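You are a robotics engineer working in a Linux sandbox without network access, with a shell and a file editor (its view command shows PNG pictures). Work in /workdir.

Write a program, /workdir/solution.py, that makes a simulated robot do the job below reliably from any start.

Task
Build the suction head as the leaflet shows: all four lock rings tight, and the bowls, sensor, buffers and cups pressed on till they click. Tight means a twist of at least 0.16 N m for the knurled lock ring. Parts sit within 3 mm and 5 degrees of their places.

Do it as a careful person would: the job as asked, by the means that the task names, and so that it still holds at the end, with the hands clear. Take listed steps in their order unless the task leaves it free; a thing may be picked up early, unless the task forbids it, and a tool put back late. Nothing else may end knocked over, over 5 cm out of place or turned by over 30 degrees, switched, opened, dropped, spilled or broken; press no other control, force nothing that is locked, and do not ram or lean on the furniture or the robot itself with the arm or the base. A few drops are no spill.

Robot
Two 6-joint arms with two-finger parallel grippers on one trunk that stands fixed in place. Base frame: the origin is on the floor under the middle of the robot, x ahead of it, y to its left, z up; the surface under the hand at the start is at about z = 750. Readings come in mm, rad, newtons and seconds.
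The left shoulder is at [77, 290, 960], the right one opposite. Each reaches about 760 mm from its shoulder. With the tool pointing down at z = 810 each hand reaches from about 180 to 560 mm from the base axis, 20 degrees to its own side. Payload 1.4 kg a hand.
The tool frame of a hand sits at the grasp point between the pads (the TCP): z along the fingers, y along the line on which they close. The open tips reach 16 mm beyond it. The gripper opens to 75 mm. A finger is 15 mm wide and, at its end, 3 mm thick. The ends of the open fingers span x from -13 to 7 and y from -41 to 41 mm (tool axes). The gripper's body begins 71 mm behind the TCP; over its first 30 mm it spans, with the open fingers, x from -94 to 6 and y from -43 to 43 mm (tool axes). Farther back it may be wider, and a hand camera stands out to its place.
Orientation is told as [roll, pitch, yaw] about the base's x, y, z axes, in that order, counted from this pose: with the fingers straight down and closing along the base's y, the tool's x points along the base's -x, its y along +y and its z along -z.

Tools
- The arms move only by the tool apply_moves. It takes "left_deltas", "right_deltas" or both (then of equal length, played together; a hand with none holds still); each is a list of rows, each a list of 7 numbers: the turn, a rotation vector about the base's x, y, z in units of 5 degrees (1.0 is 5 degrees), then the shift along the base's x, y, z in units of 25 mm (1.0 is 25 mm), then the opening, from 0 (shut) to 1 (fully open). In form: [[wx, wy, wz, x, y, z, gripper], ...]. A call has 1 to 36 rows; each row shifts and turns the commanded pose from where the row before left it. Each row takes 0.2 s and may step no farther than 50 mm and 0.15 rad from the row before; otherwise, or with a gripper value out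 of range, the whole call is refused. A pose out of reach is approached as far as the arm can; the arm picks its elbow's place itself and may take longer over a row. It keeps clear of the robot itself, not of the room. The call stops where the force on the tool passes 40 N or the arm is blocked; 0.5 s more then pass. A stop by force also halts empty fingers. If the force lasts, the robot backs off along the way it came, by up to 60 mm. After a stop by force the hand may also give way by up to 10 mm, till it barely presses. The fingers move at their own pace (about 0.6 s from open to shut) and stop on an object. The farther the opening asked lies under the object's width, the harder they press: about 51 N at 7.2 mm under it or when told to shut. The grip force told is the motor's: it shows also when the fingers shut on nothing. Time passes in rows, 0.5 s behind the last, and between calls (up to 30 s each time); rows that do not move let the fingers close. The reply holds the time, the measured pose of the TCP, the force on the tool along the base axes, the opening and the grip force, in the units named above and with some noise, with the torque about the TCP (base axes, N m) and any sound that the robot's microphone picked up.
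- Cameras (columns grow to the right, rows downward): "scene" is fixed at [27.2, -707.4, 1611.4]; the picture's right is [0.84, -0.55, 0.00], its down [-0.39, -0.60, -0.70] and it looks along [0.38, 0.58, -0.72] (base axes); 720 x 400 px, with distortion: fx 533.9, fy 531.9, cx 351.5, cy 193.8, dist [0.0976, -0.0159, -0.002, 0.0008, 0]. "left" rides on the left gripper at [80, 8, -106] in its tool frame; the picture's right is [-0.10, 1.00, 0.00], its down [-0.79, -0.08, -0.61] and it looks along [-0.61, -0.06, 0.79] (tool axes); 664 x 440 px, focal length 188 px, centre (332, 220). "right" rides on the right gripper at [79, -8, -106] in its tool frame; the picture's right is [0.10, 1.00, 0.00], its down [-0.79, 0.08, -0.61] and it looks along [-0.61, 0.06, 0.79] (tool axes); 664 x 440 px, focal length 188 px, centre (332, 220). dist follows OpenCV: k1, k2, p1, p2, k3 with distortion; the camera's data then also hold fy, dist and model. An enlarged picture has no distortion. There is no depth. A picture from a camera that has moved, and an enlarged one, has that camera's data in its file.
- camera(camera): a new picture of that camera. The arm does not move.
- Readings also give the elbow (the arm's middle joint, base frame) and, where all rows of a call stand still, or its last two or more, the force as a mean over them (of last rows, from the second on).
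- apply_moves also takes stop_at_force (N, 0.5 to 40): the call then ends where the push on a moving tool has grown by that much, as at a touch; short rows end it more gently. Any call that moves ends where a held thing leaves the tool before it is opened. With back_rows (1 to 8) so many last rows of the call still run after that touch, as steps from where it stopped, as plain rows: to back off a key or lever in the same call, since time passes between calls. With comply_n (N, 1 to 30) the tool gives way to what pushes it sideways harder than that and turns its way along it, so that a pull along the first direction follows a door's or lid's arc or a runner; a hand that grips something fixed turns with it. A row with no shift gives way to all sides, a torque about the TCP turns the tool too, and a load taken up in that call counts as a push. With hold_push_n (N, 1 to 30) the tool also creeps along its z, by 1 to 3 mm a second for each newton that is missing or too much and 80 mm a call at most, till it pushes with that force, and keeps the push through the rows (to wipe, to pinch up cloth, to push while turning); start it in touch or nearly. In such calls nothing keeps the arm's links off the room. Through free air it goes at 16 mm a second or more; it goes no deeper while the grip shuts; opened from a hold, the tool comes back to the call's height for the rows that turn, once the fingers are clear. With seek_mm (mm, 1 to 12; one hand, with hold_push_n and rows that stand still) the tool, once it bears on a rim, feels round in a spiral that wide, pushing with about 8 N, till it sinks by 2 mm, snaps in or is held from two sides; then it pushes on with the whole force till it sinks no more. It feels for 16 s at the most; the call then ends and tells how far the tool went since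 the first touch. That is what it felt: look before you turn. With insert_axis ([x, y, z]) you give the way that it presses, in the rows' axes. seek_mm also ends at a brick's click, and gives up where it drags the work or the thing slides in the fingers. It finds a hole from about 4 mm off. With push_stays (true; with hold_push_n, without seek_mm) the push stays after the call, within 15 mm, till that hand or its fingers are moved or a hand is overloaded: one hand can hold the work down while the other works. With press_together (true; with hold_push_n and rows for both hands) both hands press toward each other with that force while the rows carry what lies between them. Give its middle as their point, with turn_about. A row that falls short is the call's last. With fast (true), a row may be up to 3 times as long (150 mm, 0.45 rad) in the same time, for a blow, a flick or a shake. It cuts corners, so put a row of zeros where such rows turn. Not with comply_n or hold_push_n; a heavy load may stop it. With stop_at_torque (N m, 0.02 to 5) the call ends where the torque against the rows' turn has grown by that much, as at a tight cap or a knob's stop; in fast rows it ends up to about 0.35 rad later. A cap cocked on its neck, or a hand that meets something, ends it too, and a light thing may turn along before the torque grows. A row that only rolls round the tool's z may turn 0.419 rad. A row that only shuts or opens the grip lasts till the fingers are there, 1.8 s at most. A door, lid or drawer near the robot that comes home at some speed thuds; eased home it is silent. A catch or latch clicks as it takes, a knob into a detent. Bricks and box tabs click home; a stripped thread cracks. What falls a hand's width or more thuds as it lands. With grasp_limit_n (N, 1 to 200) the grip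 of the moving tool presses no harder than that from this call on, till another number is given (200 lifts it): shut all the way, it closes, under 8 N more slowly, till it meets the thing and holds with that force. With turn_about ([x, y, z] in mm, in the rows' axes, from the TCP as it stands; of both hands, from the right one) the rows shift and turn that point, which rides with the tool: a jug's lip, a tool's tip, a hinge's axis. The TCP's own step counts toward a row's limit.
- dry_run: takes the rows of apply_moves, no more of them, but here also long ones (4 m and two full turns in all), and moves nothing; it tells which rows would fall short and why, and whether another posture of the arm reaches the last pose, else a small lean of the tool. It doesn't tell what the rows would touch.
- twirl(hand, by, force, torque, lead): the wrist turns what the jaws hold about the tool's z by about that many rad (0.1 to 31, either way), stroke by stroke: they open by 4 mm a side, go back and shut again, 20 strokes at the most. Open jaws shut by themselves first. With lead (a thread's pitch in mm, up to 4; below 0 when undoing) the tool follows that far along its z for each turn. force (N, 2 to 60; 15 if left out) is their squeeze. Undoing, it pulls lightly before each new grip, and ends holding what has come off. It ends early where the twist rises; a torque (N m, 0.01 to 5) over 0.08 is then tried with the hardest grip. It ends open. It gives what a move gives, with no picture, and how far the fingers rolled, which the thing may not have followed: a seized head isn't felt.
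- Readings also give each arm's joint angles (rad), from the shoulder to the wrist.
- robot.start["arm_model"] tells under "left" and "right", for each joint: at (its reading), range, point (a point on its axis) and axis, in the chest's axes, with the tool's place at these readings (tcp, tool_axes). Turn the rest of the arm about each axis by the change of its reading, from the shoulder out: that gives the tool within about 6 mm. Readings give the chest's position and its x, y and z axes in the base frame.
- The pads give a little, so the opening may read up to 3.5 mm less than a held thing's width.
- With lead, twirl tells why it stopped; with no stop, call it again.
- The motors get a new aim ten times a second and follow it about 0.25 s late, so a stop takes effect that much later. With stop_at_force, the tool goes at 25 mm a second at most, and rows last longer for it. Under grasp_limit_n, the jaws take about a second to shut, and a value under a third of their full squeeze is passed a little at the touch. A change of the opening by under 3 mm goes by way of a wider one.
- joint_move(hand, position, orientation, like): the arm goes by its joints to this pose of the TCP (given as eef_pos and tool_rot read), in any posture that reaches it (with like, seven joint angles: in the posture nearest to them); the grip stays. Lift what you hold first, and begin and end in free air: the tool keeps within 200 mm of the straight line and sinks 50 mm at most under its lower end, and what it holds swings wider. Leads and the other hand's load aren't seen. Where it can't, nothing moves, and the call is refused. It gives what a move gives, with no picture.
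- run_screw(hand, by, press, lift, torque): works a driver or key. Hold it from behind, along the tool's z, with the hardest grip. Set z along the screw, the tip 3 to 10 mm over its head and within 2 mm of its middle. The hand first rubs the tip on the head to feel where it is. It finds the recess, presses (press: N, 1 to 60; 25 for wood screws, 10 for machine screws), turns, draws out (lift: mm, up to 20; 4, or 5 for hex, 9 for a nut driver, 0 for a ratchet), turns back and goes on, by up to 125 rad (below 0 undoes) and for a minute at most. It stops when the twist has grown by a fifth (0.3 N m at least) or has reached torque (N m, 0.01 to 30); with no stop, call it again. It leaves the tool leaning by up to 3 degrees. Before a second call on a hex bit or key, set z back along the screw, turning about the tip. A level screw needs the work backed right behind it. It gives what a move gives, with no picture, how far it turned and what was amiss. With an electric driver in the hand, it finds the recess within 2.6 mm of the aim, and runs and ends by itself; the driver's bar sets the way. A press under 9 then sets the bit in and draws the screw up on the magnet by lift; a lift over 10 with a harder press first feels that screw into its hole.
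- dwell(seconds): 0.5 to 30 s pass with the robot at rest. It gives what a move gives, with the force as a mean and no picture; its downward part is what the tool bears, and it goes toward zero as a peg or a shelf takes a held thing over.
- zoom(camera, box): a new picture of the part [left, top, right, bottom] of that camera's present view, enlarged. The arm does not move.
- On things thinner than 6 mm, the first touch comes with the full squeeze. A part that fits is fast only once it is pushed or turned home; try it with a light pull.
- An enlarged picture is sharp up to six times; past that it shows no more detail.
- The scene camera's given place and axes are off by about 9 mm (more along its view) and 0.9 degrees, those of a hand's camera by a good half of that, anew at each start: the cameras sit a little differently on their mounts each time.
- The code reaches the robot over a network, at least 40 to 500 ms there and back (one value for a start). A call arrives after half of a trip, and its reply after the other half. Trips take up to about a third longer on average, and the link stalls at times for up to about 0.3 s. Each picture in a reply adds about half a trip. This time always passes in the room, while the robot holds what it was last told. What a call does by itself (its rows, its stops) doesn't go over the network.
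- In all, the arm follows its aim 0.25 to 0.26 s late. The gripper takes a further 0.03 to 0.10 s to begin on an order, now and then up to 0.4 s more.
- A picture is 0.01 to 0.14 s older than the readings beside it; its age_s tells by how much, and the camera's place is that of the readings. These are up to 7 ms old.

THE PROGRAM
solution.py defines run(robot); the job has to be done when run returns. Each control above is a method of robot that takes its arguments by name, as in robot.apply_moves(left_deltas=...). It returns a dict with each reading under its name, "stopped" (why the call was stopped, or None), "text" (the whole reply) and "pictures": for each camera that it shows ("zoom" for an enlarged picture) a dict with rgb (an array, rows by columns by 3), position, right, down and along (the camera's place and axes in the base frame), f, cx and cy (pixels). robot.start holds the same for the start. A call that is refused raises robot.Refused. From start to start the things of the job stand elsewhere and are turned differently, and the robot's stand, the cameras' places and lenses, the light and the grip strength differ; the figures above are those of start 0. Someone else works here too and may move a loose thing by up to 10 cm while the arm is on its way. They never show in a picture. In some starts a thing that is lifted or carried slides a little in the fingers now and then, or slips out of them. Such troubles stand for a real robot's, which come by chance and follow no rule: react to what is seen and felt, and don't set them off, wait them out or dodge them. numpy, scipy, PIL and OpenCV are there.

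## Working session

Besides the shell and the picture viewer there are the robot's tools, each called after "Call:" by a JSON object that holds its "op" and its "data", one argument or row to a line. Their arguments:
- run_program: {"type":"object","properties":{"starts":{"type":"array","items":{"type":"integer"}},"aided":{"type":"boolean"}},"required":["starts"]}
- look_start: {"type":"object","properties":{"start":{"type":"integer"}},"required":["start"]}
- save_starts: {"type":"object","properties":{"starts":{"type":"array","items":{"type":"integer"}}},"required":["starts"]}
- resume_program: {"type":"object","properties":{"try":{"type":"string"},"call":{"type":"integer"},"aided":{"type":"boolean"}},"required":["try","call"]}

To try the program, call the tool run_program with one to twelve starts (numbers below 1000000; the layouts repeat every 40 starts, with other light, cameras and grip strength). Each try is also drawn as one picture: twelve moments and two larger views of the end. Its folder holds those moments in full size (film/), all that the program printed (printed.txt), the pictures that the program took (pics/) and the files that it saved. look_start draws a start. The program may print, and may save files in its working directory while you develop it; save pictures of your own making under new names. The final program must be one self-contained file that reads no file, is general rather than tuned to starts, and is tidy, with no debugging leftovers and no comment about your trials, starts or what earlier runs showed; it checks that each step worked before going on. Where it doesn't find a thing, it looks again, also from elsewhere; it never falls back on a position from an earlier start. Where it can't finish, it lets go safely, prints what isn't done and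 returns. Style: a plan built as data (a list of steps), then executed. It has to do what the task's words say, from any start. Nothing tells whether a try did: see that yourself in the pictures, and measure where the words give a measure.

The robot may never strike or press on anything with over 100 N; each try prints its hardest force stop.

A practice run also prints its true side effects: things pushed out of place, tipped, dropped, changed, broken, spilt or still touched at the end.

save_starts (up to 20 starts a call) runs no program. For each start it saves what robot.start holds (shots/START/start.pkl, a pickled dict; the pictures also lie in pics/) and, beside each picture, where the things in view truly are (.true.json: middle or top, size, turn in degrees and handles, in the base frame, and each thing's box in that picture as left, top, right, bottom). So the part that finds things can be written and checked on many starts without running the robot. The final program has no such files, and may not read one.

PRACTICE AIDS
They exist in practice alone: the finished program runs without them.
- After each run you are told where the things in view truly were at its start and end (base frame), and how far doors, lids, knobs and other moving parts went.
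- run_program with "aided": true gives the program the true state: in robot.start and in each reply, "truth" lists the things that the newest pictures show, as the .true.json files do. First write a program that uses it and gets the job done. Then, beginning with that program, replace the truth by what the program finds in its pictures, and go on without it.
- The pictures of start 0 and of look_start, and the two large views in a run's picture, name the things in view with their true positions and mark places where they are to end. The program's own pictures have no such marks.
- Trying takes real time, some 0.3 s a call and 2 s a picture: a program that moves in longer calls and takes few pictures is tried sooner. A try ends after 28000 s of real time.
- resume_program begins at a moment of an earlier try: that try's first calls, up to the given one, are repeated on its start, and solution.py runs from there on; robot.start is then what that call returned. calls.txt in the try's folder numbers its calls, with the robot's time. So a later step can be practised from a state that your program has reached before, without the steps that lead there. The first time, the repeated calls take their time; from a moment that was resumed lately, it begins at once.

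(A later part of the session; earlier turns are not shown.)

```bash
cd /workdir/runs; for s in 3 7; do echo == $s; grep -A400 "STEP 16" 018_start$s/dev.txt | cut -c1-170 | head -110; done
```

```text
== 3
STEP 16 press on the sensor at (-34.0, 0.0) t 983.6
  inspect sensor 0.71 0.72 [-0.03 -0.01  1.  ]
pick sensor [-38.57 203.72  30.54] [0. 0. 1.] right tilt 10 cost 0.0 direct
  confirm sensor 0.75 0.85 [-39.16 204.17   0.53] moved [-0.6   0.45 -0.01]
  land [0.88 1.38 3.65]
  land [-0.38 -0.88  0.9 ]
  confirm sensor 0.57 0.85 [-39.47 203.82   0.45] moved [-0.31 -0.35 -0.08]
  at part [-0.59 -0.06  1.33]
  hold SLID 0.39 0.51 0.67 w 16.7 [  0.32  -8.78   0.73 -11.66  -0.68  -0.  ]
  hold 0.59 0.66 0.55 w 16.7 [ 0.23  0.08  0.06 -0.17  0.1  -0.  ]
  over [ 1.88 -0.09 13.64] [-0.39 -0.22]
  land [-1.74  0.74 -2.1 ]
  land [2.16 1.02 0.56]
  land [-0.73  1.29 -1.42]
  land [-0.06  0.07  1.27]
  hold 0.58 0.64 0.6 w 16.7 [ 0.14  0.02  0.31 -0.61 -0.31  0.  ]
  over [0.06 0.26 1.67] [-0.6  -0.52]
  lower [-33.59   0.09  -0.93] [4.5, 0.5, 7.3] False
  NOT IN 0
  hold 0.59 0.66 0.54 w 16.7 [ 0.07  0.01  0.26 -0.24  0.03  0.  ]
  over [-2.62 -0.78  3.69] [-0.15 -0.27]
  land [ 0.13  0.42 -0.9 ]
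  hold 0.6 0.65 0.57 w 16.7 [ 0.09 -0.02  0.35 -0.67 -0.42 -0.  ]
  over [ 0.18  0.62 -0.49] [-0.4  -1.01]
  lower [-33.02   0.97  -0.8 ] [7.0, 1.2, 8.2] False
  NOT IN 0
  hold 0.61 0.63 0.55 w 16.7 [ 0.04 -0.04  0.38 -0.6   0.04 -0.  ]
  over [-5.04 -0.96  3.15] [-0.32 -0.97]
  land [-0.48  0.34  0.27]
  hold 0.63 0.65 0.54 w 16.7 [ 0.06  0.01  0.2  -0.07 -0.18 -0.  ]
  over [-0.57  0.41  0.52] [-0.16 -0.4 ]
  lower [-31.6    1.21  -0.69] [2.5, 0.6, 7.8] False
  NOT IN 1.8
  hold 0.63 0.64 0.58 w 16.7 [ 0.02 -0.02  0.19 -0.35  0.04 -0.  ]
  over [3.05 1.47 4.71] [-0.08 -0.34]
  land [0.4  1.47 2.84]
  land [ 0.04  0.67 -0.54]
  hold 0.63 0.65 0.57 w 16.7 [ 0.03  0.02  0.03  0.09 -0.11 -0.  ]
  over [ 0.11  0.67 -0.58] [-0.01 -0.12]
  lower [-34.94   0.23   0.21] [3.5, 0.1, 8.2] False
  NOT IN -1.8
  hold 0.64 0.64 0.57 w 16.7 [ 0.04 -0.02  0.17 -0.32 -0.09  0.  ]
  over [-7.37 -2.19  1.8 ] [ 0.35 -0.07]
  land [-0.54 -0.62 -1.04]
  land [ 0.94  0.62 -0.27]
  land [ 0.1  -0.23  1.15]
  hold 0.63 0.64 0.56 w 16.7 [ 0.02 -0.01  0.15 -0.12 -0.01  0.  ]
  over [ 0.11 -0.31  1.28] [-0.05 -0.13]
  lower [-30.36   1.27  -0.51] [6.3, 1.5, 8.8] False
  NOT IN 3.6
  hold 0.64 0.64 0.6 w 16.7 [ 0.04 -0.02  0.11 -0.37 -0.18 -0.  ]
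  over [4.78 1.72 1.94] [ 0.45 -0.16]
  land [-0.84 -0.07 -0.4 ]
  land [-0.51  0.24  0.7 ]
  hold 0.64 0.65 0.53 w 16.7 [ 0.   -0.01  0.08 -0.05  0.09  0.  ]
  over [-0.55  0.21  0.73] [0.1  0.21]
  lower [-37.1   -0.8    0.91] [3.5, 0.1, 8.6] False
  NOT IN -3.6
press on the sensor at (-34.0, 0.0): the sensor does not go into its place
TROUBLE 657
  hold 0.59 0.68 0.54 w 16.7 [-0.04 -0.04  0.42 -0.82 -0.08  0.  ]
  over [ 1.38 -0.28 24.36] [ 0.11 -1.1 ]
  land [-0.    1.01 -0.08]
  hold 0.64 0.68 0.55 w 16.7 [-0.02 -0.1   0.63 -0.7  -0.06 -0.  ]
  over [0.06 1.09 0.55] [-0.02 -0.83]
  lower [-131.79  111.7   -29.43] [0.0, -0.4, 4.9] False
  lower [-132.01  111.3   -29.42] [-3.8, -4.3, 5.3] False
  inspect sensor 0.12 0.31 [ 0.08  0.7  -0.71]
press on the sensor at (-34.0, 0.0): the sensor is gone from its place
TROUBLE 676
  patches 89 
  patches 24 [(-120, 135, 0.36), (-120, 159, 0.3), (-120, 111, 0.29), (-72, 87, 0.25), (-72, 39, 0.24), (-72, -8, 0.24), (-72, 15, 0.24), (-72, 63, 0.22), (-144, 111, 0.2
  guess sensor [-118.86  150.12    9.5 ] [-0.31 -0.95  0.03] 0.36 3
  guess sensor [-122.33  139.45    9.49] [-0.27 -0.96  0.03] 0.32 3
  patches 170 
  patches 24 [(120, 516, 0.38), (-120, 132, 0.35), (96, 516, 0.34), (-120, 156, 0.33), (120, 492, 0.33), (144, 444, 0.33), (144, 468, 0.32), (120, 468, 0.3), (72, 516, 0.
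  guess sensor [-126.6   145.98   26.99] [ 0.43  0.55 -0.71] 0.39 4
  guess sensor [-126.71  145.61   26.91] [ 0.44  0.55 -0.71] 0.38 4
  patches 170 
  patches 24 [(-120, 144, 0.33), (-120, 120, 0.32), (72, 528, 0.29), (-24, 120, 0.28), (96, 528, 0.28), (-120, 168, 0.27), (192, 240, 0.26), (-144, -456, 0.25), (120, 504
  guess sensor [-122.59  138.32    9.32] [0.33 0.94 0.02] 0.49 3
  guess sensor [-121.18  142.48   10.63] [0.31 0.94 0.11] 0.44 4
  guess sensor [-116.51  156.22   10.49] [-0.33 -0.94 -0.05] 0.42 4
  found sensor [-122.59  138.32    9.32] [0.33 0.94 0.02] False
  inspect sensor 0.16 0.49 [0.32 0.95 0.01]
pick sensor [-122.84  137.83    8.96] [0.32 0.95 0.01] left tilt 50 cost 6.2 direct
  confirm sensor 0.56 0.87 [-132.29  109.16    8.79] moved [ 0.07 -0.22  0.01]
  land [ 1.23  0.6  -3.52]
  land [ 0.29 -0.32 -2.58]
  confirm sensor 0.53 0.91 [-132.38  109.67    8.74] moved [-0.09  0.51 -0.05]
  at part [-0.88  2.3  -0.7 ]
  hold 0.47 0.47 0.93 w 16.8 [ 0.08  0.02 -0.55 -0.24  0.2   0.  ]
  hold 0.48 0.48 0.9 w 16.8 [ 0.05 -0.01  0.13 -0.18  0.04 -0.  ]
  over [-0.77  1.77 13.49] [ 0.53 -0.33]
  land [-1.24  1.93 -0.44]
  land [0.64 0.53 2.02]
  hold 0.46 0.46 0.91 w 16.8 [ 0.01 -0.01  0.09 -0.3   0.07 -0.  ]
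  over [0.77 0.56 2.19] [-0.09  0.15]
  land [-0.75  1.54  0.03]
  land [-0.52 -1.43  2.56]
  land [-0.68 -1.78  2.65]
  land [-2.    0.83 -1.49]
  hold 0.46 0.46 0.88 w 16.8 [-0.02  0.   -0.07  0.15  0.07 -0.  ]
  over [-1.93  0.88 -1.52] [ 0.11 -0.39]
  land [-1.02  0.95 -0.43]
  land [-0.68  0.76 -2.24]
  land [-0.75  0.52 -1.96]
  hold 0.48 0.47 0.88 w 16.8 [-0.03  0.   -0.07  0.27  0.02 -0.  ]
  over [-0.8   0.51 -2.  ] [ 0.31 -0.35]
  lower [-34.95   0.62  -4.7 ] [0.1, 0.9, 5.6] False
== 7
STEP 16 press on the sensor at (-34.0, 0.0) t 1197.0
  inspect sensor 0.19 0.47 [-0.24  0.55  0.8 ]
press on the sensor at (-34.0, 0.0): the sensor is gone from its place
TROUBLE 642
  patches 82 
  patches 24 [(-96, -242, 0.31), (24, -122, 0.27), (48, -122, 0.27), (-48, -122, 0.26), (-24, -122, 0.26), (-120, -218, 0.26), (0, -122, 0.25), (-96, -218, 0.25), (48, -9
  guess cup [-255.11 -307.32    6.46] [-0.03 -0.04  1.  ] 0.35 2
  patches 170 
  patches 24 [(120, 516, 0.39), (96, 516, 0.37), (144, 516, 0.36), (120, 492, 0.34), (144, 444, 0.31), (120, 468, 0.3), (144, 492, 0.3), (144, 252, 0.3), (-96, -228, 0.29
  guess sensor [-103.46 -241.76   26.27] [ 0.71 -0.2  -0.68] 0.57 2
  guess sensor [ -97.21 -250.25   29.47] [ 0.55  0.04 -0.84] 0.44 1
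  found cup [-198.12 -302.26   18.  ] [0. 0. 1.] False
  found sensor [-103.46 -241.76   26.27] [ 0.71 -0.2  -0.68] False
  inspect sensor 0.21 0.47 [-0.28  0.56  0.78]
pick sensor [ -91.79 -236.22   26.53] [-0.27  0.55  0.79] right tilt -20 cost 0.9 direct
  confirm sensor 0.4 0.41 [ -84.58 -253.75    2.94] moved [-0.78 -0.88  0.05]
  inspect sensor 0.17 0.49 [ 0.7  -0.71  0.03]
pick sensor [-102.81 -230.73    9.18] [ 0.71 -0.7   0.  ] right tilt 100 cost 6.2 [  -0.   -1.    0.  -18. -192.    9.]
  confirm sensor 0.12 0.24 [-123.88 -209.71    9.19] moved [ 0.21 -0.13  0.01]
  inspect sensor 0.2 0.39 [ 0.42 -0.61 -0.67]
press on the sensor at (-34.0, 0.0): the sensor is gone from its place
TROUBLE 717
    view 727 False f 542 share 0.54 chi 1 [ 0.15 -0.05  0.08  0.02  0.03 -0.07]
  patches 103 
  patches 24 [(24, -134, 0.23), (-24, -134, 0.23), (0, -134, 0.22), (-96, -254, 0.22), (-72, -110, 0.22), (-48, -134, 0.21), (-120, -254, 0.2), (-120, -230, 0.2), (48, -1
  guess cup [-130.3  -122.98   19.51] [-0.14  0.12  0.98] 0.42 2
  guess sensor [ -99.86 -251.27   29.58] [ 0.24  0.48 -0.84] 0.38 2
  guess sensor [-111.7  -239.52   28.86] [-0.24 -0.4   0.89] 0.32 2
    view 733 False f 188 share 0.49 chi 0 [ 0.4   0.02  0.    0.01 -0.02  0.02]
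    view 734 False f 399 share 0.49 chi 0 [ 0.38  0.15 -0.03  0.01  0.    0.01]
  patches 170 
  patches 24 [(120, 516, 0.4), (96, 516, 0.38), (144, 516, 0.37), (120, 492, 0.34), (144, 252, 0.31), (120, 36, 0.31), (120, 60, 0.31), (144, 444, 0.3), (-72, -36, 0.3), 
  guess cup [-253.55  -10.98    8.51] [-0.03  0.56  0.83] 0.39 4
  guess cup [-81.25 -46.16  24.54] [-0.95 -0.04 -0.3 ] 0.37 4
  guess cup [ 78.19 517.61   8.58] [-0.34 -0.38  0.86] 0.36 2
  guess cup [110.69 523.05   2.74] [-0.96  0.05  0.29] 0.31 2
  guess cup [130.43  41.55  14.72] [ 0.65 -0.1  -0.75] 0.3 2
    view 771 True f 188 share 0.60 chi 3 [ 0.52  0.24  0.25  0.1  -0.09  0.1 ]
    view 772 True f 502 share 0.59 chi 11 [ 0.12  1.03 -0.1   0.2  -0.    0.2 ]
    view 775 False f 526 share 0.55 chi 0 [ 0.05  0.02 -0.02  0.01  0.02  0.02]
  patches 170 
  patches 24 [(24, 96, 0.36), (-48, 96, 0.32), (72, 72, 0.31), (-24, 72, 0.29), (96, 72, 0.28), (-72, 96, 0.27), (-72, 24, 0.27), (-72, 0, 0.26), (-240, -96, 0.26), (-72,
  guess cup [ 30.06 -33.68  49.28] [-0.56  0.68  0.47] 0.35 4
  found cup [-128.08 -126.64   18.  ] [0. 0. 1.] False
    view 810 False f 188 share 0.41 chi 23 [-0.85 -0.53 -0.89 -0.03  0.25 -0.15]
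    view 811 False f 455 share 0.46 chi 36 [-1.2  -0.65 -1.06 -0.04  0.31 -0.16]
  patches 170 
  patches 24 [(120, 64, 0.31), (120, 40, 0.3), (120, 112, 0.27), (-72, 16, 0.27), (-72, 40, 0.26), (-72, -8, 0.26), (-72, 112, 0.26), (216, -176, 0.25), (-72, -32, 0.25),
  guess cup [123.7   46.78  13.88] [-0.53  0.03 -0.85] 0.39 3
  guess sensor [-102.6  -218.62   25.63] [ 0.32 -0.69 -0.65] 0.38 1
press on the sensor at (-34.0, 0.0): no loose sensor is to be seen
TROUBLE 845
  patches 170 
  patches 24 [(144, 444, 0.38), (120, 516, 0.38), (144, 516, 0.38), (96, 516, 0.38), (144, 492, 0.35), (120, 492, 0.34), (72, 516, 0.34), (120, 444, 0.32), (120, 468, 0.3
  guess sensor [-111.22 -237.71   29.54] [ 0.53  0.11 -0.84] 0.49 2
  guess sensor [-105.96 -226.7    29.9 ] [-0.24  0.24  0.94] 0.44 2
  guess sensor [ -97.2  -250.73   29.23] [ 0.56  0.08 -0.82] 0.42 1
  found cup [  86.92 -233.03   18.  ] [0. 0. 1.] False
  found cup [-198.06 -302.25   18.  ] [0. 0. 1.] False
  found sensor [-111.22 -237.71   29.54] [ 0.53  0.11 -0.84] False
  inspect sensor 0.22 0.42 [-0.61 -0.17  0.78]
press on the sensor at (-34.0, 0.0): the sensor is gone from its place
TROUBLE 895
  patches 73 
  patches 24 [(-96, -237, 0.31), (-120, -213, 0.28), (-72, -93, 0.28), (-72, -117, 0.27), (-120, -237, 0.25), (-96, -213, 0.24), (-48, -117, 0.22), (-96, -261, 0.21), (-7
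  guess sensor [ -93.41 -240.06    9.14] [-0.7   0.71  0.01] 0.37 3
  guess sensor [-102.57 -231.38    9.59] [-0.67  0.74 -0.02] 0.32 3
    view 911 True f 188 share 0.59 chi 2 [ 0.32  0.03  0.63  0.05 -0.09  0.07]
    view 914 False f 188 share 0.30 chi 0 [-0.07 -0.03 -0.04 -0.    0.02  0.06]
    view 915 False f 813 share 0.17 chi 0 [-0.02  0.04 -0.03 -0.    0.01  0.01]
    view 917 False f 188 share 0.32 chi 1 [-0.07 -0.09 -0.18  0.04  0.06  0.05]
    view 918 False f 909 share 0.08 chi 0 [ 0.03  0.    0.02  0.01 -0.01 -0.  ]
    view 920 False f 188 share 0.29 chi 1 [-0.08 -0.08 -0.22  0.05  0.08  0.  ]
    view 923 False f 188 share 0.25 chi 1 [-0.09 -0.07 -0.09  0.01  0.06  0.04]
    view 926 False f 188 share 0.29 chi 2 [-0.13 -0.04 -0.18  0.01  0.06  0.09]
  patches 170 
  patches 24 [(-96, -228, 0.29), (-72, -108, 0.25), (72, -444, 0.24), (-48, -132, 0.24), (-96, -252, 0.24), (24, -108, 0.23), (72, -420, 0.23), (-48, -108, 0.23), (96, -4
  guess sensor [-103.55 -242.27   26.82] [ 0.68 -0.19 -0.7 ] 0.56 2
  guess sensor [ -96.96 -250.74   29.57] [ 0.54  0.05 -0.84] 0.45 1
  found sensor [-103.55 -242.27   26.82] [ 0.68 -0.19 -0.7 ] False
  inspect sensor 0.21 0.46 [ 0.71 -0.71  0.01]
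press on the sensor at (-34.0, 0.0): the sensor is gone from its place
TROUBLE 953
  patches 75 
  patches 24 [(-96, -242, 0.31), (-48, -122, 0.27), (24, -122, 0.27), (48, -122, 0.27), (-120, -218, 0.26), (-24, -122, 0.25), (-96, -218, 0.25), (0, -122, 0.25), (-72, -
  guess buffer [ -73.41 -292.48   28.07] [ 0.02 -0.02  1.  ] 0.44 3
  guess cup [-130.52 -128.31   19.71] [0.2  0.07 0.98] 0.43 3
  guess sensor [-102.69 -230.54    9.16] [ 0.72 -0.7  -0.01] 0.34 3
    view 969 True f 188 share 0.58 chi 2 [-0.26 -0.1  -0.04 -0.07  0.12 -0.02]
    view 972 True f 188 share 0.58 chi 0 [-0.03 -0.08 -0.01 -0.    0.04 -0.  ]
    view 975 True f 188 share 0.55 chi 0 [ 0.   -0.06  0.01 -0.    0.02  0.  ]
    view 978 True f 188 share 0.59 chi 0 [ 0.   -0.06  0.06 -0.02  0.01 -0.  ]
    view 981 True f 188 share 0.58 chi 0 [-0.03 -0.04 -0.02 -0.01  0.03  0.01]
    view 984 True f 188 share 0.59 chi 0 [-0.02 -0.06  0.   -0.02  0.03  0.  ]
  patches 170 
  patches 24 [(144, 420, 0.32), (-96, -228, 0.29), (144, 396, 0.27), (-96, -252, 0.25), (-72, 84, 0.24), (24, -132, 0.24), (-72, -108, 0.24), (72, -420, 0.24), (-72, -12,
  guess sensor [-112.31 -235.89   30.1 ] [ 0.47  0.13 -0.87] 0.52 2
  guess sensor [-108.67 -239.99   30.47] [ 0.3   0.32 -0.9 ] 0.47 2
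  guess sensor [-102.79 -242.7    27.48] [ 0.66 -0.15 -0.74] 0.43 1
    view 1025 False f 188 share 0.55 chi 1 [-0.04  0.16 -0.03  0.06 -0.03  0.03]
    view 1029 True f 188 share 0.55 chi 0 [-0.03  0.12 -0.02  0.04 -0.03  0.02]
  patches 170 
  patches 24 [(-72, -24, 0.27), (-72, 0, 0.27), (72, -408, 0.26), (48, -408, 0.26), (-72, 24, 0.26), (144, -480, 0.26), (-24, -408, 0.25), (72, -432, 0.25), (24, -408, 0.
    view 1058 True f 188 share 0.59 chi 0 [-0.23 -0.21 -0.19 -0.    0.02 -0.04]
    view 1061 False f 188 share 0.40 chi 0 [-0.1   0.05  0.06  0.02  0.02  0.02]
    view 1064 False f 188 share 0.43 chi 0 [-0.07  0.05  0.02  0.01 -0.    0.02]
    view 1067 True f 188 share 0.56 chi 0 [-0.08  0.07 -0.02  0.   -0.    0.02]
    view 1070 True f 188 share 0.55 chi 0 [-0.08  0.07 -0.04  0.    0.01  0.02]
    view 1073 True f 188 share 0.57 chi 1 [-0.12 -0.07 -0.09 -0.03  0.02 -0.02]
    view 1074 False f 497 share 0.14 chi 0 [-0.01  0.   -0.01  0.    0.   -0.  ]
```

View /workdir/runs/018_start3/film.png

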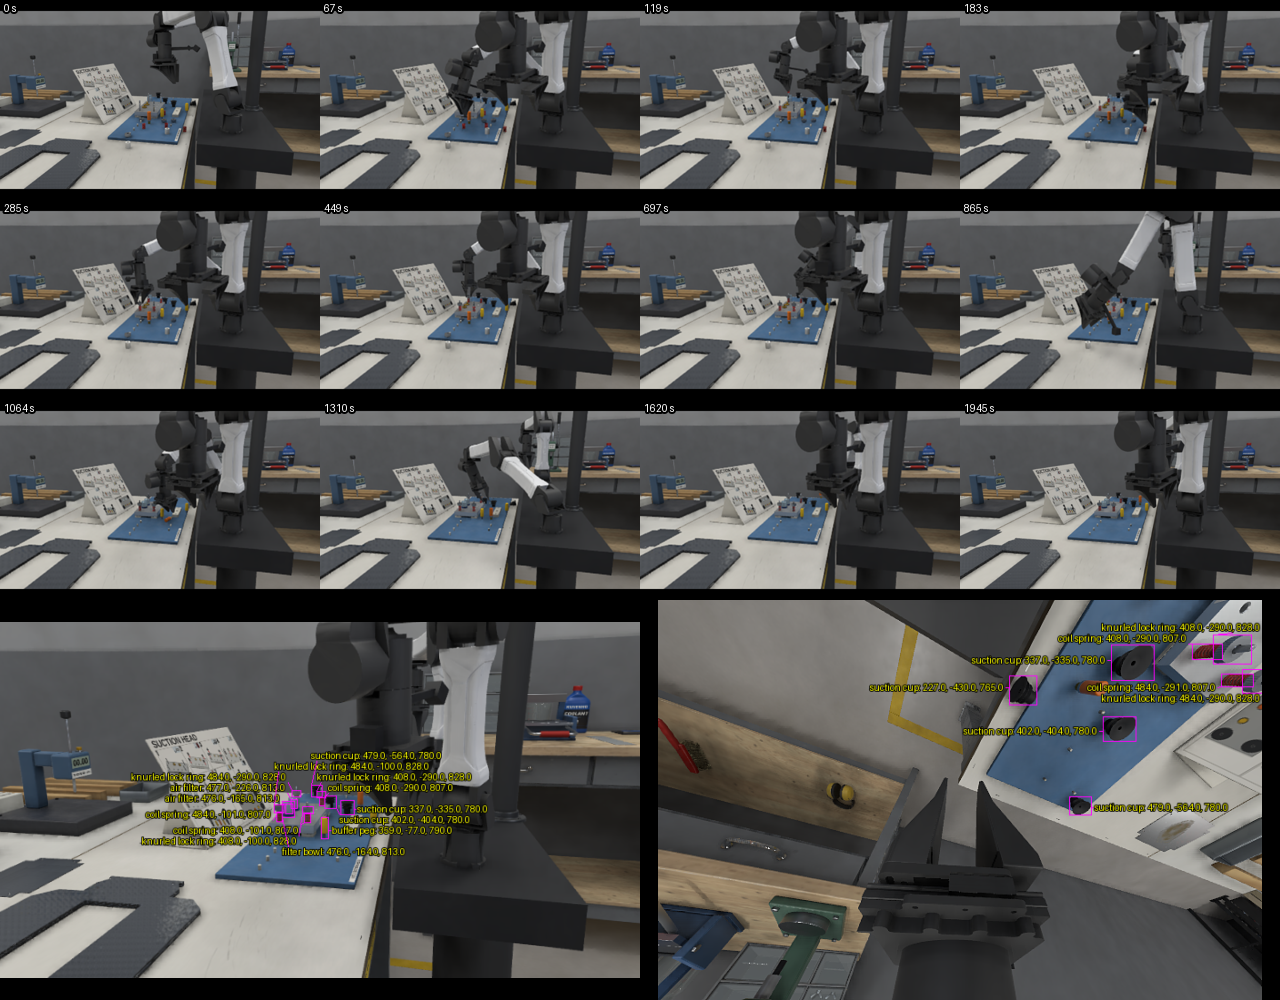

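```bash
cd /workdir/dev; cat fits.py; ls ../runs/018_start3/fits | grep sensor | head -60 | tr '\n' ' '; ls ../runs/018_start7/fits | grep sensor | tr '\n' ' '
```

```text
"""fits.py run pattern [first] [count]: tile fit pictures"""
import sys,glob,cv2,numpy as np,re
F=[f for d in sys.argv[1].split(',') for f in sorted(glob.glob(f'/workdir/runs/{d}/fits/*.jpg')) if re.search(sys.argv[2],f.split('/')[-1])]
a=int(sys.argv[3]) if len(sys.argv)>3 else 0;n=int(sys.argv[4]) if len(sys.argv)>4 else 6
print(len(F));I=[cv2.imread(f) for f in F[a:][:n]];c=2 if n<=4 else 3 if n<=9 else 4
while len(I)%c: I.append(I[0]*0)
im=np.vstack([np.hstack(I[i:i+c]) for i in range(0,len(I),c)]);k=min(1,1500/im.shape[1])
cv2.imwrite('/workdir/tmp/a.png',cv2.resize(im,None,fx=k,fy=k,interpolation=cv2.INTER_AREA))
0603_inspect_sensor.jpg 0606_inspect_sensor.jpg 0609_confirm_sensor.jpg 0614_confirm_sensor.jpg 0618_hold_sensor.jpg 0621_hold_sensor.jpg 0626_hold_sensor.jpg 0629_hold_sensor.jpg 0631_hold_sensor.jpg 0634_hold_sensor.jpg 0636_hold_sensor.jpg 0639_hold_sensor.jpg 0642_hold_sensor.jpg 0645_hold_sensor.jpg 0649_hold_sensor.jpg 0652_hold_sensor.jpg 0655_hold_sensor.jpg 0664_hold_sensor.jpg 0666_hold_sensor.jpg 0673_inspect_sensor.jpg 0676_inspect_sensor.jpg 0768_inspect_sensor.jpg 0771_inspect_sensor.jpg 0775_confirm_sensor.jpg 0780_confirm_sensor.jpg 0784_hold_sensor.jpg 0787_hold_sensor.jpg 0790_hold_sensor.jpg 0795_hold_sensor.jpg 0799_hold_sensor.jpg 0816_hold_sensor.jpg 0818_hold_sensor.jpg 0824_inspect_sensor.jpg 0827_inspect_sensor.jpg 0831_confirm_sensor.jpg 0836_confirm_sensor.jpg 0840_hold_sensor.jpg 0843_hold_sensor.jpg 0847_hold_sensor.jpg 0850_hold_sensor.jpg 0853_hold_sensor.jpg 0856_hold_sensor.jpg 0859_hold_sensor.jpg 0862_hold_sensor.jpg 0867_hold_sensor.jpg 0870_hold_sensor.jpg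 0874_hold_sensor.jpg 0877_hold_sensor.jpg 0881_hold_sensor.jpg 0884_hold_sensor.jpg 0893_hold_sensor.jpg 0895_hold_sensor.jpg 0901_inspect_sensor.jpg 0904_inspect_sensor.jpg 0996_inspect_sensor.jpg 0999_inspect_sensor.jpg 1002_confirm_sensor.jpg 1008_confirm_sensor.jpg 1012_hold_sensor.jpg 1015_hold_sensor.jpg 0639_inspect_sensor.jpg 0642_inspect_sensor.jpg 0696_inspect_sensor.jpg 0699_inspect_sensor.jpg 0702_confirm_sensor.jpg 0705_inspect_sensor.jpg 0708_inspect_sensor.jpg 0711_confirm_sensor.jpg 0714_inspect_sensor.jpg 0717_inspect_sensor.jpg 0892_inspect_sensor.jpg 0895_inspect_sensor.jpg 0950_inspect_sensor.jpg 0953_inspect_sensor.jpg 1255_inspect_sensor.jpg 1258_inspect_sensor.jpg 1314_inspect_sensor.jpg 1317_inspect_sensor.jpg 
```

```bash
cd /workdir/dev; python fits.py 018_start3 "(0603|0609|0614|0618|0626|0629|0666|0673|0775).*sensor" 0 9; cp ../tmp/a.png ../tmp/b.png; python fits.py 018_start7 sensor 0 6
```

```text
9
18
```

View /workdir/tmp/b.png

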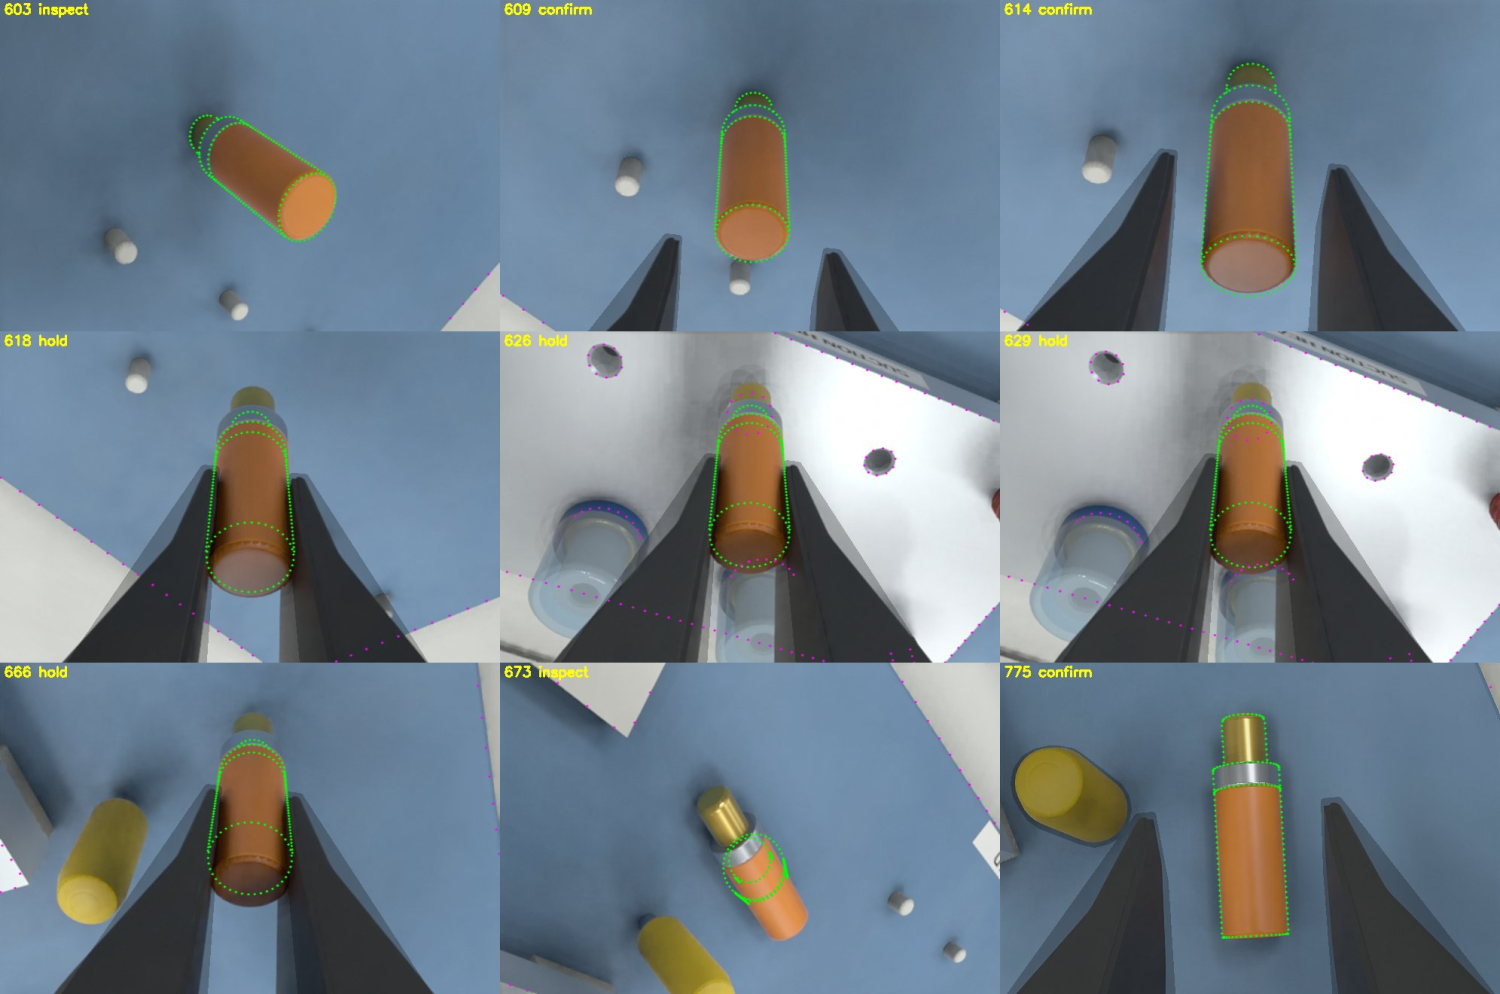

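View /workdir/tmp/a.png

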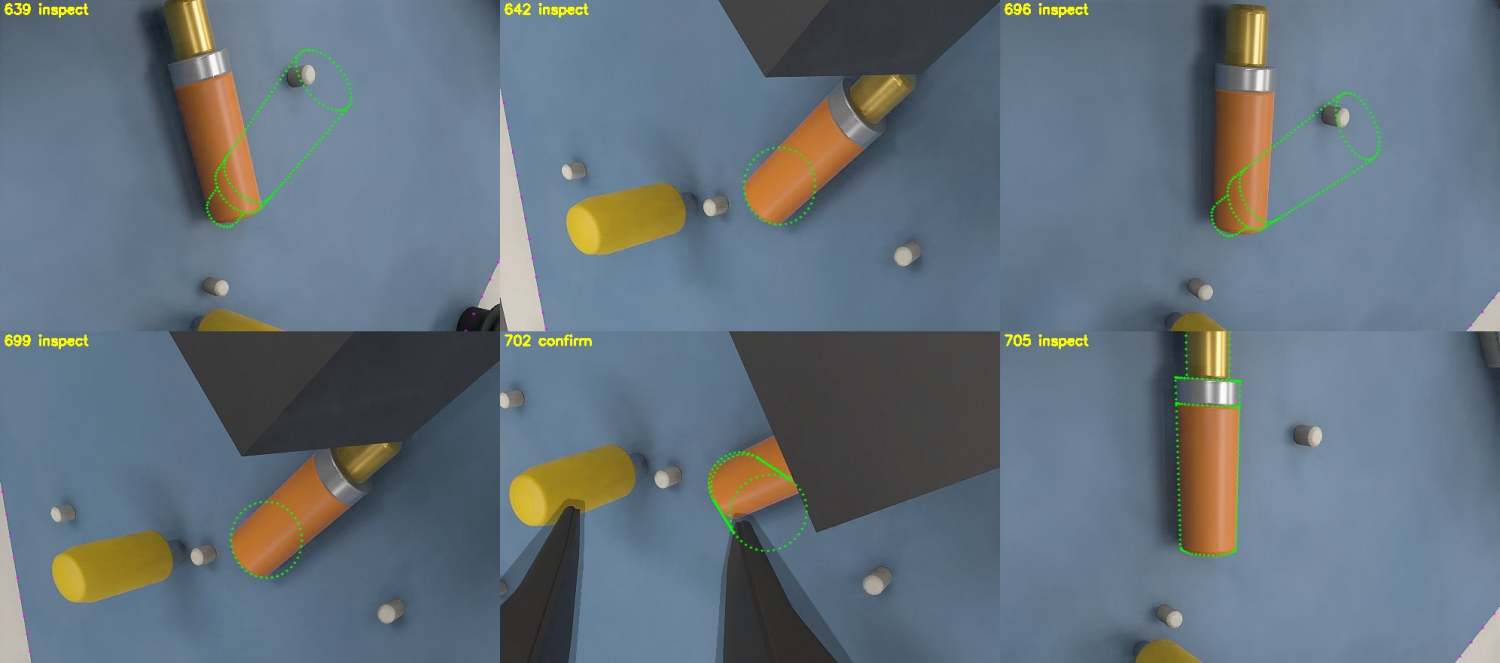

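```bash
cd /workdir/dev; cat txt.py rec.py; python txt.py 018_start8 58 80 | cut -c1-330
```

```text
"""txt.py run first last: what the replies say beyond the readings"""
from rec import *
import sys,re
C=calls(sys.argv[1])
for n,(name,a,r) in enumerate(C):
    if int(sys.argv[2])<=n<=int(sys.argv[3]) and 't' in r:
        h='left' if 'left_deltas' in a or a.get('hand')=='left' else 'right'
        extra=[l for l in r['text'].splitlines() if not re.match(r'(t|\w+ joints allow[^:]*|left_\w[\w ]*|right_\w[\w ]*|chest \w+):', l)]
        print(n,name[:5],len(a.get(h+'_deltas',[])),{k:v for k,v in a.items() if k in('hold_push_n','seek_mm','stop_at_torque')},r['t'],np.array(r[h+'_eef_pos']),np.array(r[h+'_force']),np.array(r[h+'_ft_torque']),r[h+'_gripper_width'],' | '.join(extra))
"""reading recorded runs"""
from lib import *
import pickle
from x import tile
np.set_printoptions(precision=2,suppress=True,linewidth=200)
def calls(d):
    f=open(f'/workdir/runs/{d}/calls.pkl','rb');out=[]
    while True:
        try: out.append(pickle.load(f))
        except (EOFError,pickle.UnpicklingError): return out
def shot(reply,cam=None):
    p=dict(reply['pictures'][cam] if cam else list(reply['pictures'].values())[0]);p['rgb']=cv2.imdecode(p['rgb'],cv2.IMREAD_UNCHANGED);return p
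def views(d,tag=None):
    C=calls(d);out=[]
    for r in pickle.load(open(f'/workdir/runs/{d}/views.pkl','rb')):
        if tag and not any(t in r['tag'] for t in ([tag] if isinstance(tag,str) else tag)): continue
        v=View(shot(C[r['n']][2]),r['pose']);v.__dict__.update({k:x for k,x in r.items() if k!='pose'});v.truth=C[r['n']][2].get('truth')
        for side in (-1,1): v.hide(finger_corners(v.width,side),3,v.mount)
        v.hide(HAND_CORNERS,3,v.mount)
        out.append(v)
    return out
def dots(im,uv,col=(0,255,0),k=1,r=1.0):
    for u in uv:
        if abs(u).max()<2000: cv2.circle(im,tuple(np.round((u*k+(k-1)/2)*8).astype(int).tolist()),int(8*r),col,-1,cv2.LINE_AA,3)
    return im
def overlay(w,k=2):
    return dots(cv2.resize(w.rgb,None,fx=k,fy=k,interpolation=cv2.INTER_CUBIC),w.project(fixture_outline(w.eye,True)[0]),k=k)
class _U(pickle.Unpickler):
    def persistent_load(s, i): return None
    def find_class(s, m, n):
        import lib
        return getattr(lib,n) if 'run_path' in m else super().find_class(m, n)
def restore(run,name): return _U(open(f'/workdir/runs/{run}/ck_{name}.pkl','rb')).load()[1]
58 apply 5 {} 75.9 [479.9  -0.2 881. ] [7.5 4.6 1.9] [-0.04  0.04  0.04] 13.2 
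59 apply 5 {} 77.5 [480.3   0.  883.6] [5.4 3.8 1.9] [0.   0.03 0.02] 13.2 
60 apply 5 {} 79.1 [480.1   2.7 882.1] [9.1 6.6 1.6] [-0.03  0.05  0.03] 13.2 
62 apply 5 {} 80.9 [478.9   1.9 879.2] [8.1 5.3 1.3] [-0.01  0.04  0.05] 13.2 
63 apply 5 {} 82.5 [479.7   2.1 881.5] [5.5 4.3 0.3] [-0.02  0.05  0.07] 13.2 
65 apply 3 {} 84.0 [480.7   2.8 866.6] [7.3 4.6 1.4] [-0.02  0.06  0.01] 13.2 
66 apply 3 {} 85.1 [480.8   3.  854.2] [8.  6.3 1.6] [0.01 0.   0.02] 13.2 
67 apply 3 {} 86.3 [480.5   3.  851.1] [6.  3.7 2.7] [ 0.08 -0.04  0.03] 13.2 
68 apply 7 {} 88.3 [480.6   2.4 890.9] [-8.6 -6.8 -2. ] [ 0.03 -0.06  0.01] 13.2 
70 apply 5 {} 90.1 [479.3   0.2 881.6] [ 7.4  3.9 -0.4] [0.01 0.03 0.06] 13.2 
71 apply 5 {} 91.7 [479.3   0.1 879. ] [10.   6.5  1.4] [-0.04  0.09  0.07] 13.2 
72 apply 5 {} 93.3 [479.7   0.4 880.4] [8.9 6.3 1.2] [-0.07  0.07  0.03] 13.2 
73 apply 5 {} 94.9 [480.5   0.9 881.6] [7.6 4.  1.1] [-0.02  0.02  0.01] 13.2 
75 apply 3 {} 96.3 [479.9   0.6 877.4] [6.1 5.4 4.9] [-0.02  0.12  0.01] 13.2 
76 apply 3 {} 97.6 [479.1  -0.3 888.6] [-4.7 -3.8 -0.7] [ 0.05 -0.06  0.03] 13.2 
78 apply 1 {} 98.6 [479.2  -0.3 888.6] [-4.8 -3.3 -1.7] [ 0.03 -0.03  0.02] 13.2 
79 joint 0 {} 99.4 [479.4  -0.6 889.9] [-5.6 -4.5 -1.9] [ 0.06 -0.05 -0.01] 13.2 
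80 apply 1 {} 100.2 [479.4  -0.6 890. ] [-5.3 -4.1 -0.9] [ 0.01 -0.01 -0.02] 13.2 
```

```bash
cd /workdir/dev; python txt.py 018_start5 400 412 | cut -c1-600
```

```text
401 apply 15 {} 651.7 [205.2 263.6 865.4] [-0.6 -2.3  2.5] [-0.05  0.05 -0.01] 39.7 left hand out of reach, approached as far as the arm can: row 12 (row 12: the arm would meet the robot's body; short by 7.0 mm and 0.0 rad)
404 apply 1 {} 652.8 [205.1 263.6 865.3] [ 1.  -0.9  2.6] [-0.02  0.02 -0.04] 39.7 left hand out of reach, approached as far as the arm can: row 1 (row 1: the arm would meet the robot's body; short by 34.0 mm and 0.0 rad)
405 apply 5 {} 653.5 [205.  263.6 865.3] [-0.3 -1.5  1.7] [-0.05  0.07 -0.03] 39.7 left hand out of reach, approached as far as the arm can: row 1 (row 1: the arm would meet the robot's body; short by 6.0 mm and 0.017 rad)
406 apply 5 {} 654.9 [203.9 266.9 866.5] [0.6 0.9 2.2] [ 0.06  0.01 -0.07] 39.7 left hand out of reach, approached as far as the arm can: row 4 (row 4: the arm would meet the robot's body; short by 3.0 mm and 0.0 rad)
407 apply 5 {} 656.5 [204.5 265.4 866. ] [0.4 2.  2.8] [ 0.02  0.01 -0.05] 39.7 
408 apply 15 {} 660.0 [206.3 265.9 854.3] [0.2 0.8 1.1] [-0.02  0.05 -0.04] 39.7 
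409 apply 13 {} 663.2 [208.4 265.7 854. ] [-2.1  1.5  2.5] [-0.04  0.01 -0.04] 39.7 
411 apply 5 {} 664.9 [218.4 265.  945.6] [ 0.7  0.  -2. ] [-0.03 -0.09  0.02] 39.7 
412 apply 6 {} 666.5 [201.6 265.8 869.8] [0.7 0.5 1.7] [ 0.05  0.03 -0.03] 39.7 left hand out of reach, approached as far as the arm can: row 5 (row 5: the arm would meet the robot's body; short by 5.0 mm and 0.0 rad)
```

```bash
cd /workdir/runs; for s in 3 5 7; do echo == $s; sed -n '/STEP 0/,/STEP 16/p' 018_start$s/dev.txt | head -n 420| grep -E "STEP|pick|SLID|NOT IN|TROUBLE|the [a-z]+ at.*:|height|pushed|eased|sweep|view|inspect" | cut -c1-150 | head -n 85; done
```

```text
== 3
STEP 0 slip on the spring at (38.0, 95.0) t 48.5
pick spring [-32.98 280.    13.  ] [0. 0. 1.] right tilt 20 cost 2.6 direct
  height spring 0.89 0.64 [37.97 95.11 -0.87]
STEP 1 slip on the spring at (38.0, -95.0) t 91.9
pick spring [-131.03  253.95   13.  ] [0. 0. 1.] right tilt 10 cost 2.7 direct
  height spring 0.9 0.67 [ 38.02 -95.02  -0.94]
STEP 2 slip on the spring at (-38.0, 95.0) t 136.0
pick spring [-84.99  50.19  13.  ] [0. 0. 1.] right tilt 30 cost 4.8 direct
  hold SLID 0.61 0.73 0.41 w 13.6 [ 0.16 -1.99 -1.08 -5.95 -0.08 -0.  ]
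  hold SLID 0.7 0.82 0.39 w 13.6 [-0.1  -0.05  0.13  0.2  -0.19 -0.  ]
  height spring 0.88 0.65 [-37.98  95.01  -0.82]
STEP 3 slip on the spring at (-38.0, -95.0) t 168.3
  inspect spring 0.94 0.95 [ 0.01 -0.02 -1.  ]
pick spring [-215.07  250.22    1.02] [0. 0. 1.] right tilt -0 cost 4.1 direct
  height spring 0.9 0.71 [-37.98 -94.94  -1.11]
STEP 4 slip on the ring at (38.0, 95.0) t 206.6
pick ring [-104.97  171.03    7.5 ] [0. 0. 1.] right tilt 10 cost 1.2 direct
  height ring 0.8 0.85 [37.98 95.02 33.37]
STEP 5 tighten the ring at (38.0, 95.0) t 232.0
sweep right 232.5 9.999999999999975
  height ring 0.77 0.84 [37.81 94.75 26.78]
STEP 6 slip on the ring at (38.0, -95.0) t 345.2
pick ring [-149.82  157.05    7.5 ] [0. 0. 1.] right tilt 10 cost 1.1 direct
  height ring 0.82 0.86 [ 38.   -94.99  33.57]
STEP 7 tighten the ring at (38.0, -95.0) t 374.0
sweep right 232.5 8.537736462515939e-07
  height ring 0.83 0.85 [ 38.01 -95.    26.18]
STEP 8 slip on the ring at (-38.0, 95.0) t 492.1
pick ring [  8.13 168.06   7.5 ] [0. 0. 1.] right tilt 20 cost 1.6 direct
  hold SLID 0.24 0.82 0.74 w 25.8 [-0.02  0.01 -5.42  0.21 -0.02 -0.  ]
  height ring 0.81 0.82 [-38.    95.    33.72]
STEP 9 tighten the ring at (-38.0, 95.0) t 526.9
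sweep right 240.0 0.0
  height ring 0.76 0.79 [-37.98  95.01  25.88]
STEP 10 slip on the ring at (-38.0, -95.0) t 645.2
  inspect ring 0.83 0.85 [-0.03 -0.04  1.  ]
pick ring [  6.87 384.51   7.27] [0. 0. 1.] right tilt 40 cost 2.6 direct
  height ring 0.77 0.79 [-38.   -94.96  33.97]
STEP 11 tighten the ring at (-38.0, -95.0) t 698.2
sweep right 247.5 8.537736462515939e-07
  height ring 0.8 0.82 [-37.99 -94.99  26.15]
STEP 12 slip on the filter at (30.0, 31.0) t 810.1
pick filter [-146.11  318.23   12.  ] [0. 0. 1.] right tilt 10 cost 0.9 direct
  height filter 0.76 0.93 [30.02 30.9   5.97]
STEP 13 slip on the filter at (30.0, -31.0) t 848.8
  inspect filter 0.78 0.8 [0.   0.01 1.  ]
pick filter [-19.45 463.14  -0.03] [0. 0. 1.] left tilt 50 cost 2.7 direct
  NOT IN 0
    view 529 False f 696 share 0.52 chi 0 [ 0.01  0.06 -0.14  0.02  0.01  0.  ]
  height filter 0.72 0.97 [ 30.03 -30.96   7.08]
STEP 14 press on the bowl at (30.0, 31.0) t 897.8
pick bowl [  62.49 -219.06   18.5 ] [0. 0. 1.] right tilt 10 cost 1.0 direct
  height bowl 0.78 0.85 [30.01 31.    0.04]
STEP 15 press on the bowl at (30.0, -31.0) t 938.5
  inspect bowl 0.84 0.86 [-0.    0.02  1.  ]
pick bowl [  79.28 -292.71   18.78] [0. 0. 1.] right tilt 20 cost 0.8 direct
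  height bowl 0.81 0.78 [ 30.02 -31.07   0.27]
STEP 16 press on the sensor at (-34.0, 0.0) t 983.6
== 5
STEP 0 slip on the spring at (38.0, 95.0) t 45.0
pick spring [-82.27 282.91  13.  ] [0. 0. 1.] left tilt 10 cost 2.9 direct
  height spring 0.9 0.62 [38.02 95.02  0.69]
STEP 1 slip on the spring at (38.0, -95.0) t 85.8
pick spring [-96.04  97.07  13.  ] [0. 0. 1.] right tilt 10 cost 3.8 direct
  height spring 0.9 0.68 [ 38.12 -95.13  -0.24]
STEP 2 slip on the spring at (-38.0, 95.0) t 129.8
pick spring [-161.41  331.91   13.  ] [0. 0. 1.] left tilt -10 cost 3.6 direct
  height spring 0.91 0.74 [-37.66  94.9   -0.51]
STEP 3 slip on the spring at (-38.0, -95.0) t 163.9
  inspect spring 0.94 0.95 [-0.01  0.01 -1.  ]
pick spring [-42.95 426.61   1.01] [0. 0. 1.] left tilt 20 cost 2.7 direct
  height spring 0.89 0.69 [-38.05 -95.05   1.15]
STEP 4 slip on the ring at (38.0, 95.0) t 205.1
pick ring [-40.08 183.12   7.5 ] [0. 0. 1.] left tilt 10 cost 1.1 direct
  height ring 0.83 0.86 [37.99 94.99 33.79]
STEP 5 tighten the ring at (38.0, 95.0) t 226.6
sweep left 240.0 0.0
  height ring 0.81 0.86 [37.97 94.99 25.97]
STEP 6 slip on the ring at (38.0, -95.0) t 336.0
pick ring [-130.19  147.78    7.5 ] [0. 0. 1.] right tilt 20 cost 1.8 direct
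  height ring 0.82 0.87 [ 37.99 -94.99  33.85]
STEP 7 tighten the ring at (38.0, -95.0) t 370.6
sweep right 240.0 0.0
  height ring 0.78 0.84 [ 38.   -95.    26.67]
STEP 8 slip on the ring at (-38.0, 95.0) t 487.9
pick ring [-116.37  356.      7.5 ] [0. 0. 1.] left tilt 10 cost 1.6 direct
  height ring 0.84 0.85 [-38.    95.    33.77]
STEP 9 tighten the ring at (-38.0, 95.0) t 532.5
sweep left 240.0 1.2074182697257333e-06
  height ring 0.84 0.81 [-38.05  95.    26.07]
STEP 10 slip on the ring at (-38.0, -95.0) t 639.7
  inspect ring 0.88 0.9 [-0.04  0.05  1.  ]
pick ring [-193.19  260.92    7.52] [0. 0. 1.] left tilt -10 cost 2.6 direct
slip on the ring at (-38.0, -95.0): the fingers do not get around the ring
TROUBLE 425
    view 430 True f 188 share 0.59 chi 5 [-1.08  0.33  0.3   0.19  0.16 -0.09]
  inspect ring 0.32 0.64 [ 0.97 -0.02  0.25]
pick ring [-199.17  314.15   14.11] [0.97 0.   0.24] left tilt 60 cost 1.6 direct
slip on the ring at (-38.0, -95.0): the fingers do not get around the ring
TROUBLE 463
    view 469 True f 188 share 0.58 chi 1 [-0.16 -0.12 -0.06 -0.02  0.06 -0.1 ]
  inspect ring 0.33 0.7 [ 0.98 -0.    0.21]
pick ring [-197.49  348.97   13.88] [0.98 0.   0.21] left tilt 60 cost 5.1 direct
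slip on the ring at (-38.0, -95.0): the fingers did not shut on the ring
TROUBLE 492
pick ring [-193.6   260.9     7.49] [0. 0. 1.] left tilt -10 cost 2.6 direct
slip on the ring at (-38.0, -95.0): the fingers do not get around the ring
TROUBLE 522
pick ring [-201.24  315.23   13.97] [0.97 0.   0.23] left tilt 60 cost 5.7 direct
slip on the ring at (-38.0, -95.0): the ring is not between the fingers
TROUBLE 546
  inspect ring 0.34 0.7 [1.   0.02 0.08]
pick ring [-198.65  363.01   12.65] [ 1.   -0.    0.08] left tilt 50 cost 2.2 direct
slip on the ring at (-38.0, -95.0): the fingers did not shut on the ring
TROUBLE 565
pick ring [-193.78  261.12    7.48] [0. 0. 1.] left tilt -10 cost 2.6 direct
slip on the ring at (-38.0, -95.0): the fingers do not get around the ring
TROUBLE 592
    view 601 False f 188 share 0.27 chi 2 [ 0.24  0.25 -0.12  0.05 -0.06 -0.02]
    view 602 False f 192 share 0.17 chi 9 [ 0.69  0.24 -0.09  0.06 -0.19 -0.05]
  inspect ring 0.33 0.65 [0.98 0.01 0.21]
pick ring [-193.67  319.43   13.22] [0.98 0.   0.21] left tilt 50 cost 2.6 direct
slip on the ring at (-38.0, -95.0): the fingers did not shut on the ring
TROUBLE 631
  inspect ring 0.35 0.64 [0.99 0.02 0.16]
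slip on the ring at (-38.0, -95.0): no way to grip the ring
TROUBLE 642
== 7
STEP 0 slip on the spring at (38.0, 95.0) t 68.9
pick spring [ -6.06 153.03  13.  ] [0. 0. 1.] right tilt 10 cost 2.6 direct
  height spring 0.9 0.71 [38.   94.98 -1.07]
STEP 1 slip on the spring at (38.0, -95.0) t 123.5
pick spring [-83.89 379.11  13.  ] [0. 0. 1.] right tilt 30 cost 3.0 direct
  height spring 0.87 0.63 [ 38.02 -95.01   0.17]
STEP 2 slip on the spring at (-38.0, 95.0) t 165.4
  inspect spring 0.94 0.94 [-0.  0. -1.]
pick spring [-217.33  267.34    0.96] [0. 0. 1.] right tilt 10 cost 3.1 direct
  height spring 0.91 0.68 [-38.04  95.05   1.15]
STEP 3 slip on the spring at (-38.0, -95.0) t 221.0
  inspect spring 0.92 0.92 [-0.01 -0.01  1.  ]
pick spring [-65.98 452.59   0.74] [0. 0. 1.] left tilt 50 cost 3.4 [   0.    0.    1. -132.  185.    0.]
  inspect spring 0.94 0.94 [ 0.01  0.02 -1.  ]
pick spring [-130.79  185.38   12.84] [0. 0. 1.] right tilt 10 cost 2.6 direct
  height spring 0.91 0.71 [-37.92 -95.23  -1.11]
STEP 4 slip on the ring at (38.0, 95.0) t 346.2
pick ring [-81.81 253.     7.5 ] [0. 0. 1.] right tilt 10 cost 1.1 direct
  height ring 0.76 0.87 [37.98 95.01 33.86]
STEP 5 tighten the ring at (38.0, 95.0) t 380.2
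sweep right 240.0 0.0
  height ring 0.82 0.82 [38.01 95.01 26.42]
STEP 6 slip on the ring at (38.0, -95.0) t 505.0
pick ring [-173.21  124.83    7.5 ] [0. 0. 1.] right tilt 10 cost 1.2 direct
  height ring 0.81 0.89 [ 38.   -95.    33.69]
STEP 7 tighten the ring at (38.0, -95.0) t 554.5
sweep right 247.5 0.0
  height ring 0.82 0.82 [ 38.04 -94.96  26.42]
STEP 8 slip on the ring at (-38.0, 95.0) t 669.6
pick ring [-174.6   238.12    7.5 ] [0. 0. 1.] right tilt 10 cost 1.2 direct
  height ring 0.81 0.85 [-38.12  95.08  34.07]
STEP 9 tighten the ring at (-38.0, 95.0) t 703.1
sweep right 240.0 0.0
  height ring 0.78 0.88 [-37.99  95.04  26.49]
STEP 10 slip on the ring at (-38.0, -95.0) t 834.0
pick ring [-164.78  359.92    7.5 ] [0. 0. 1.] right tilt 20 cost 1.7 direct
  height ring 0.81 0.87 [-38.   -95.    34.06]
STEP 11 tighten the ring at (-38.0, -95.0) t 877.3
sweep right 240.0 0.0
  height ring 0.81 0.86 [-38.  -95.   26.4]
STEP 12 slip on the filter at (30.0, 31.0) t 997.9
  inspect filter 0.86 0.87 [-0.01 -0.    1.  ]
pick filter [-198.18  165.     11.99] [0. 0. 1.] right tilt 10 cost 1.0 direct
  height filter 0.79 0.98 [29.91 31.12  7.74]
STEP 13 slip on the filter at (30.0, -31.0) t 1039.6
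  inspect filter 0.84 0.84 [-0.   -0.01  1.  ]
pick filter [-221.19   81.2    -0.24] [0. 0. 1.] right tilt 10 cost 1.2 direct
  height filter 0.72 0.98 [ 29.99 -30.95   7.77]
STEP 14 press on the bowl at (30.0, 31.0) t 1094.0
pick bowl [  45.14 -165.06   18.5 ] [0. 0. 1.] right tilt 10 cost 0.8 direct
  height bowl 0.77 0.82 [29.99 31.03  0.5 ]
STEP 15 press on the bowl at (30.0, -31.0) t 1140.9
pick bowl [ -16.93 -197.08   18.5 ] [0. 0. 1.] right tilt 10 cost 0.6 direct
  pushed 18 [ 30.03 -30.56  29.84] True [-2.1, 0.6, 18.7] None
  eased [ 30.01 -30.55  31.67] [0.9, -0.5, 0.9]
  height bowl 0.81 0.86 [ 29.92 -30.77   0.53]
STEP 16 press on the sensor at (-34.0, 0.0) t 1197.0
```

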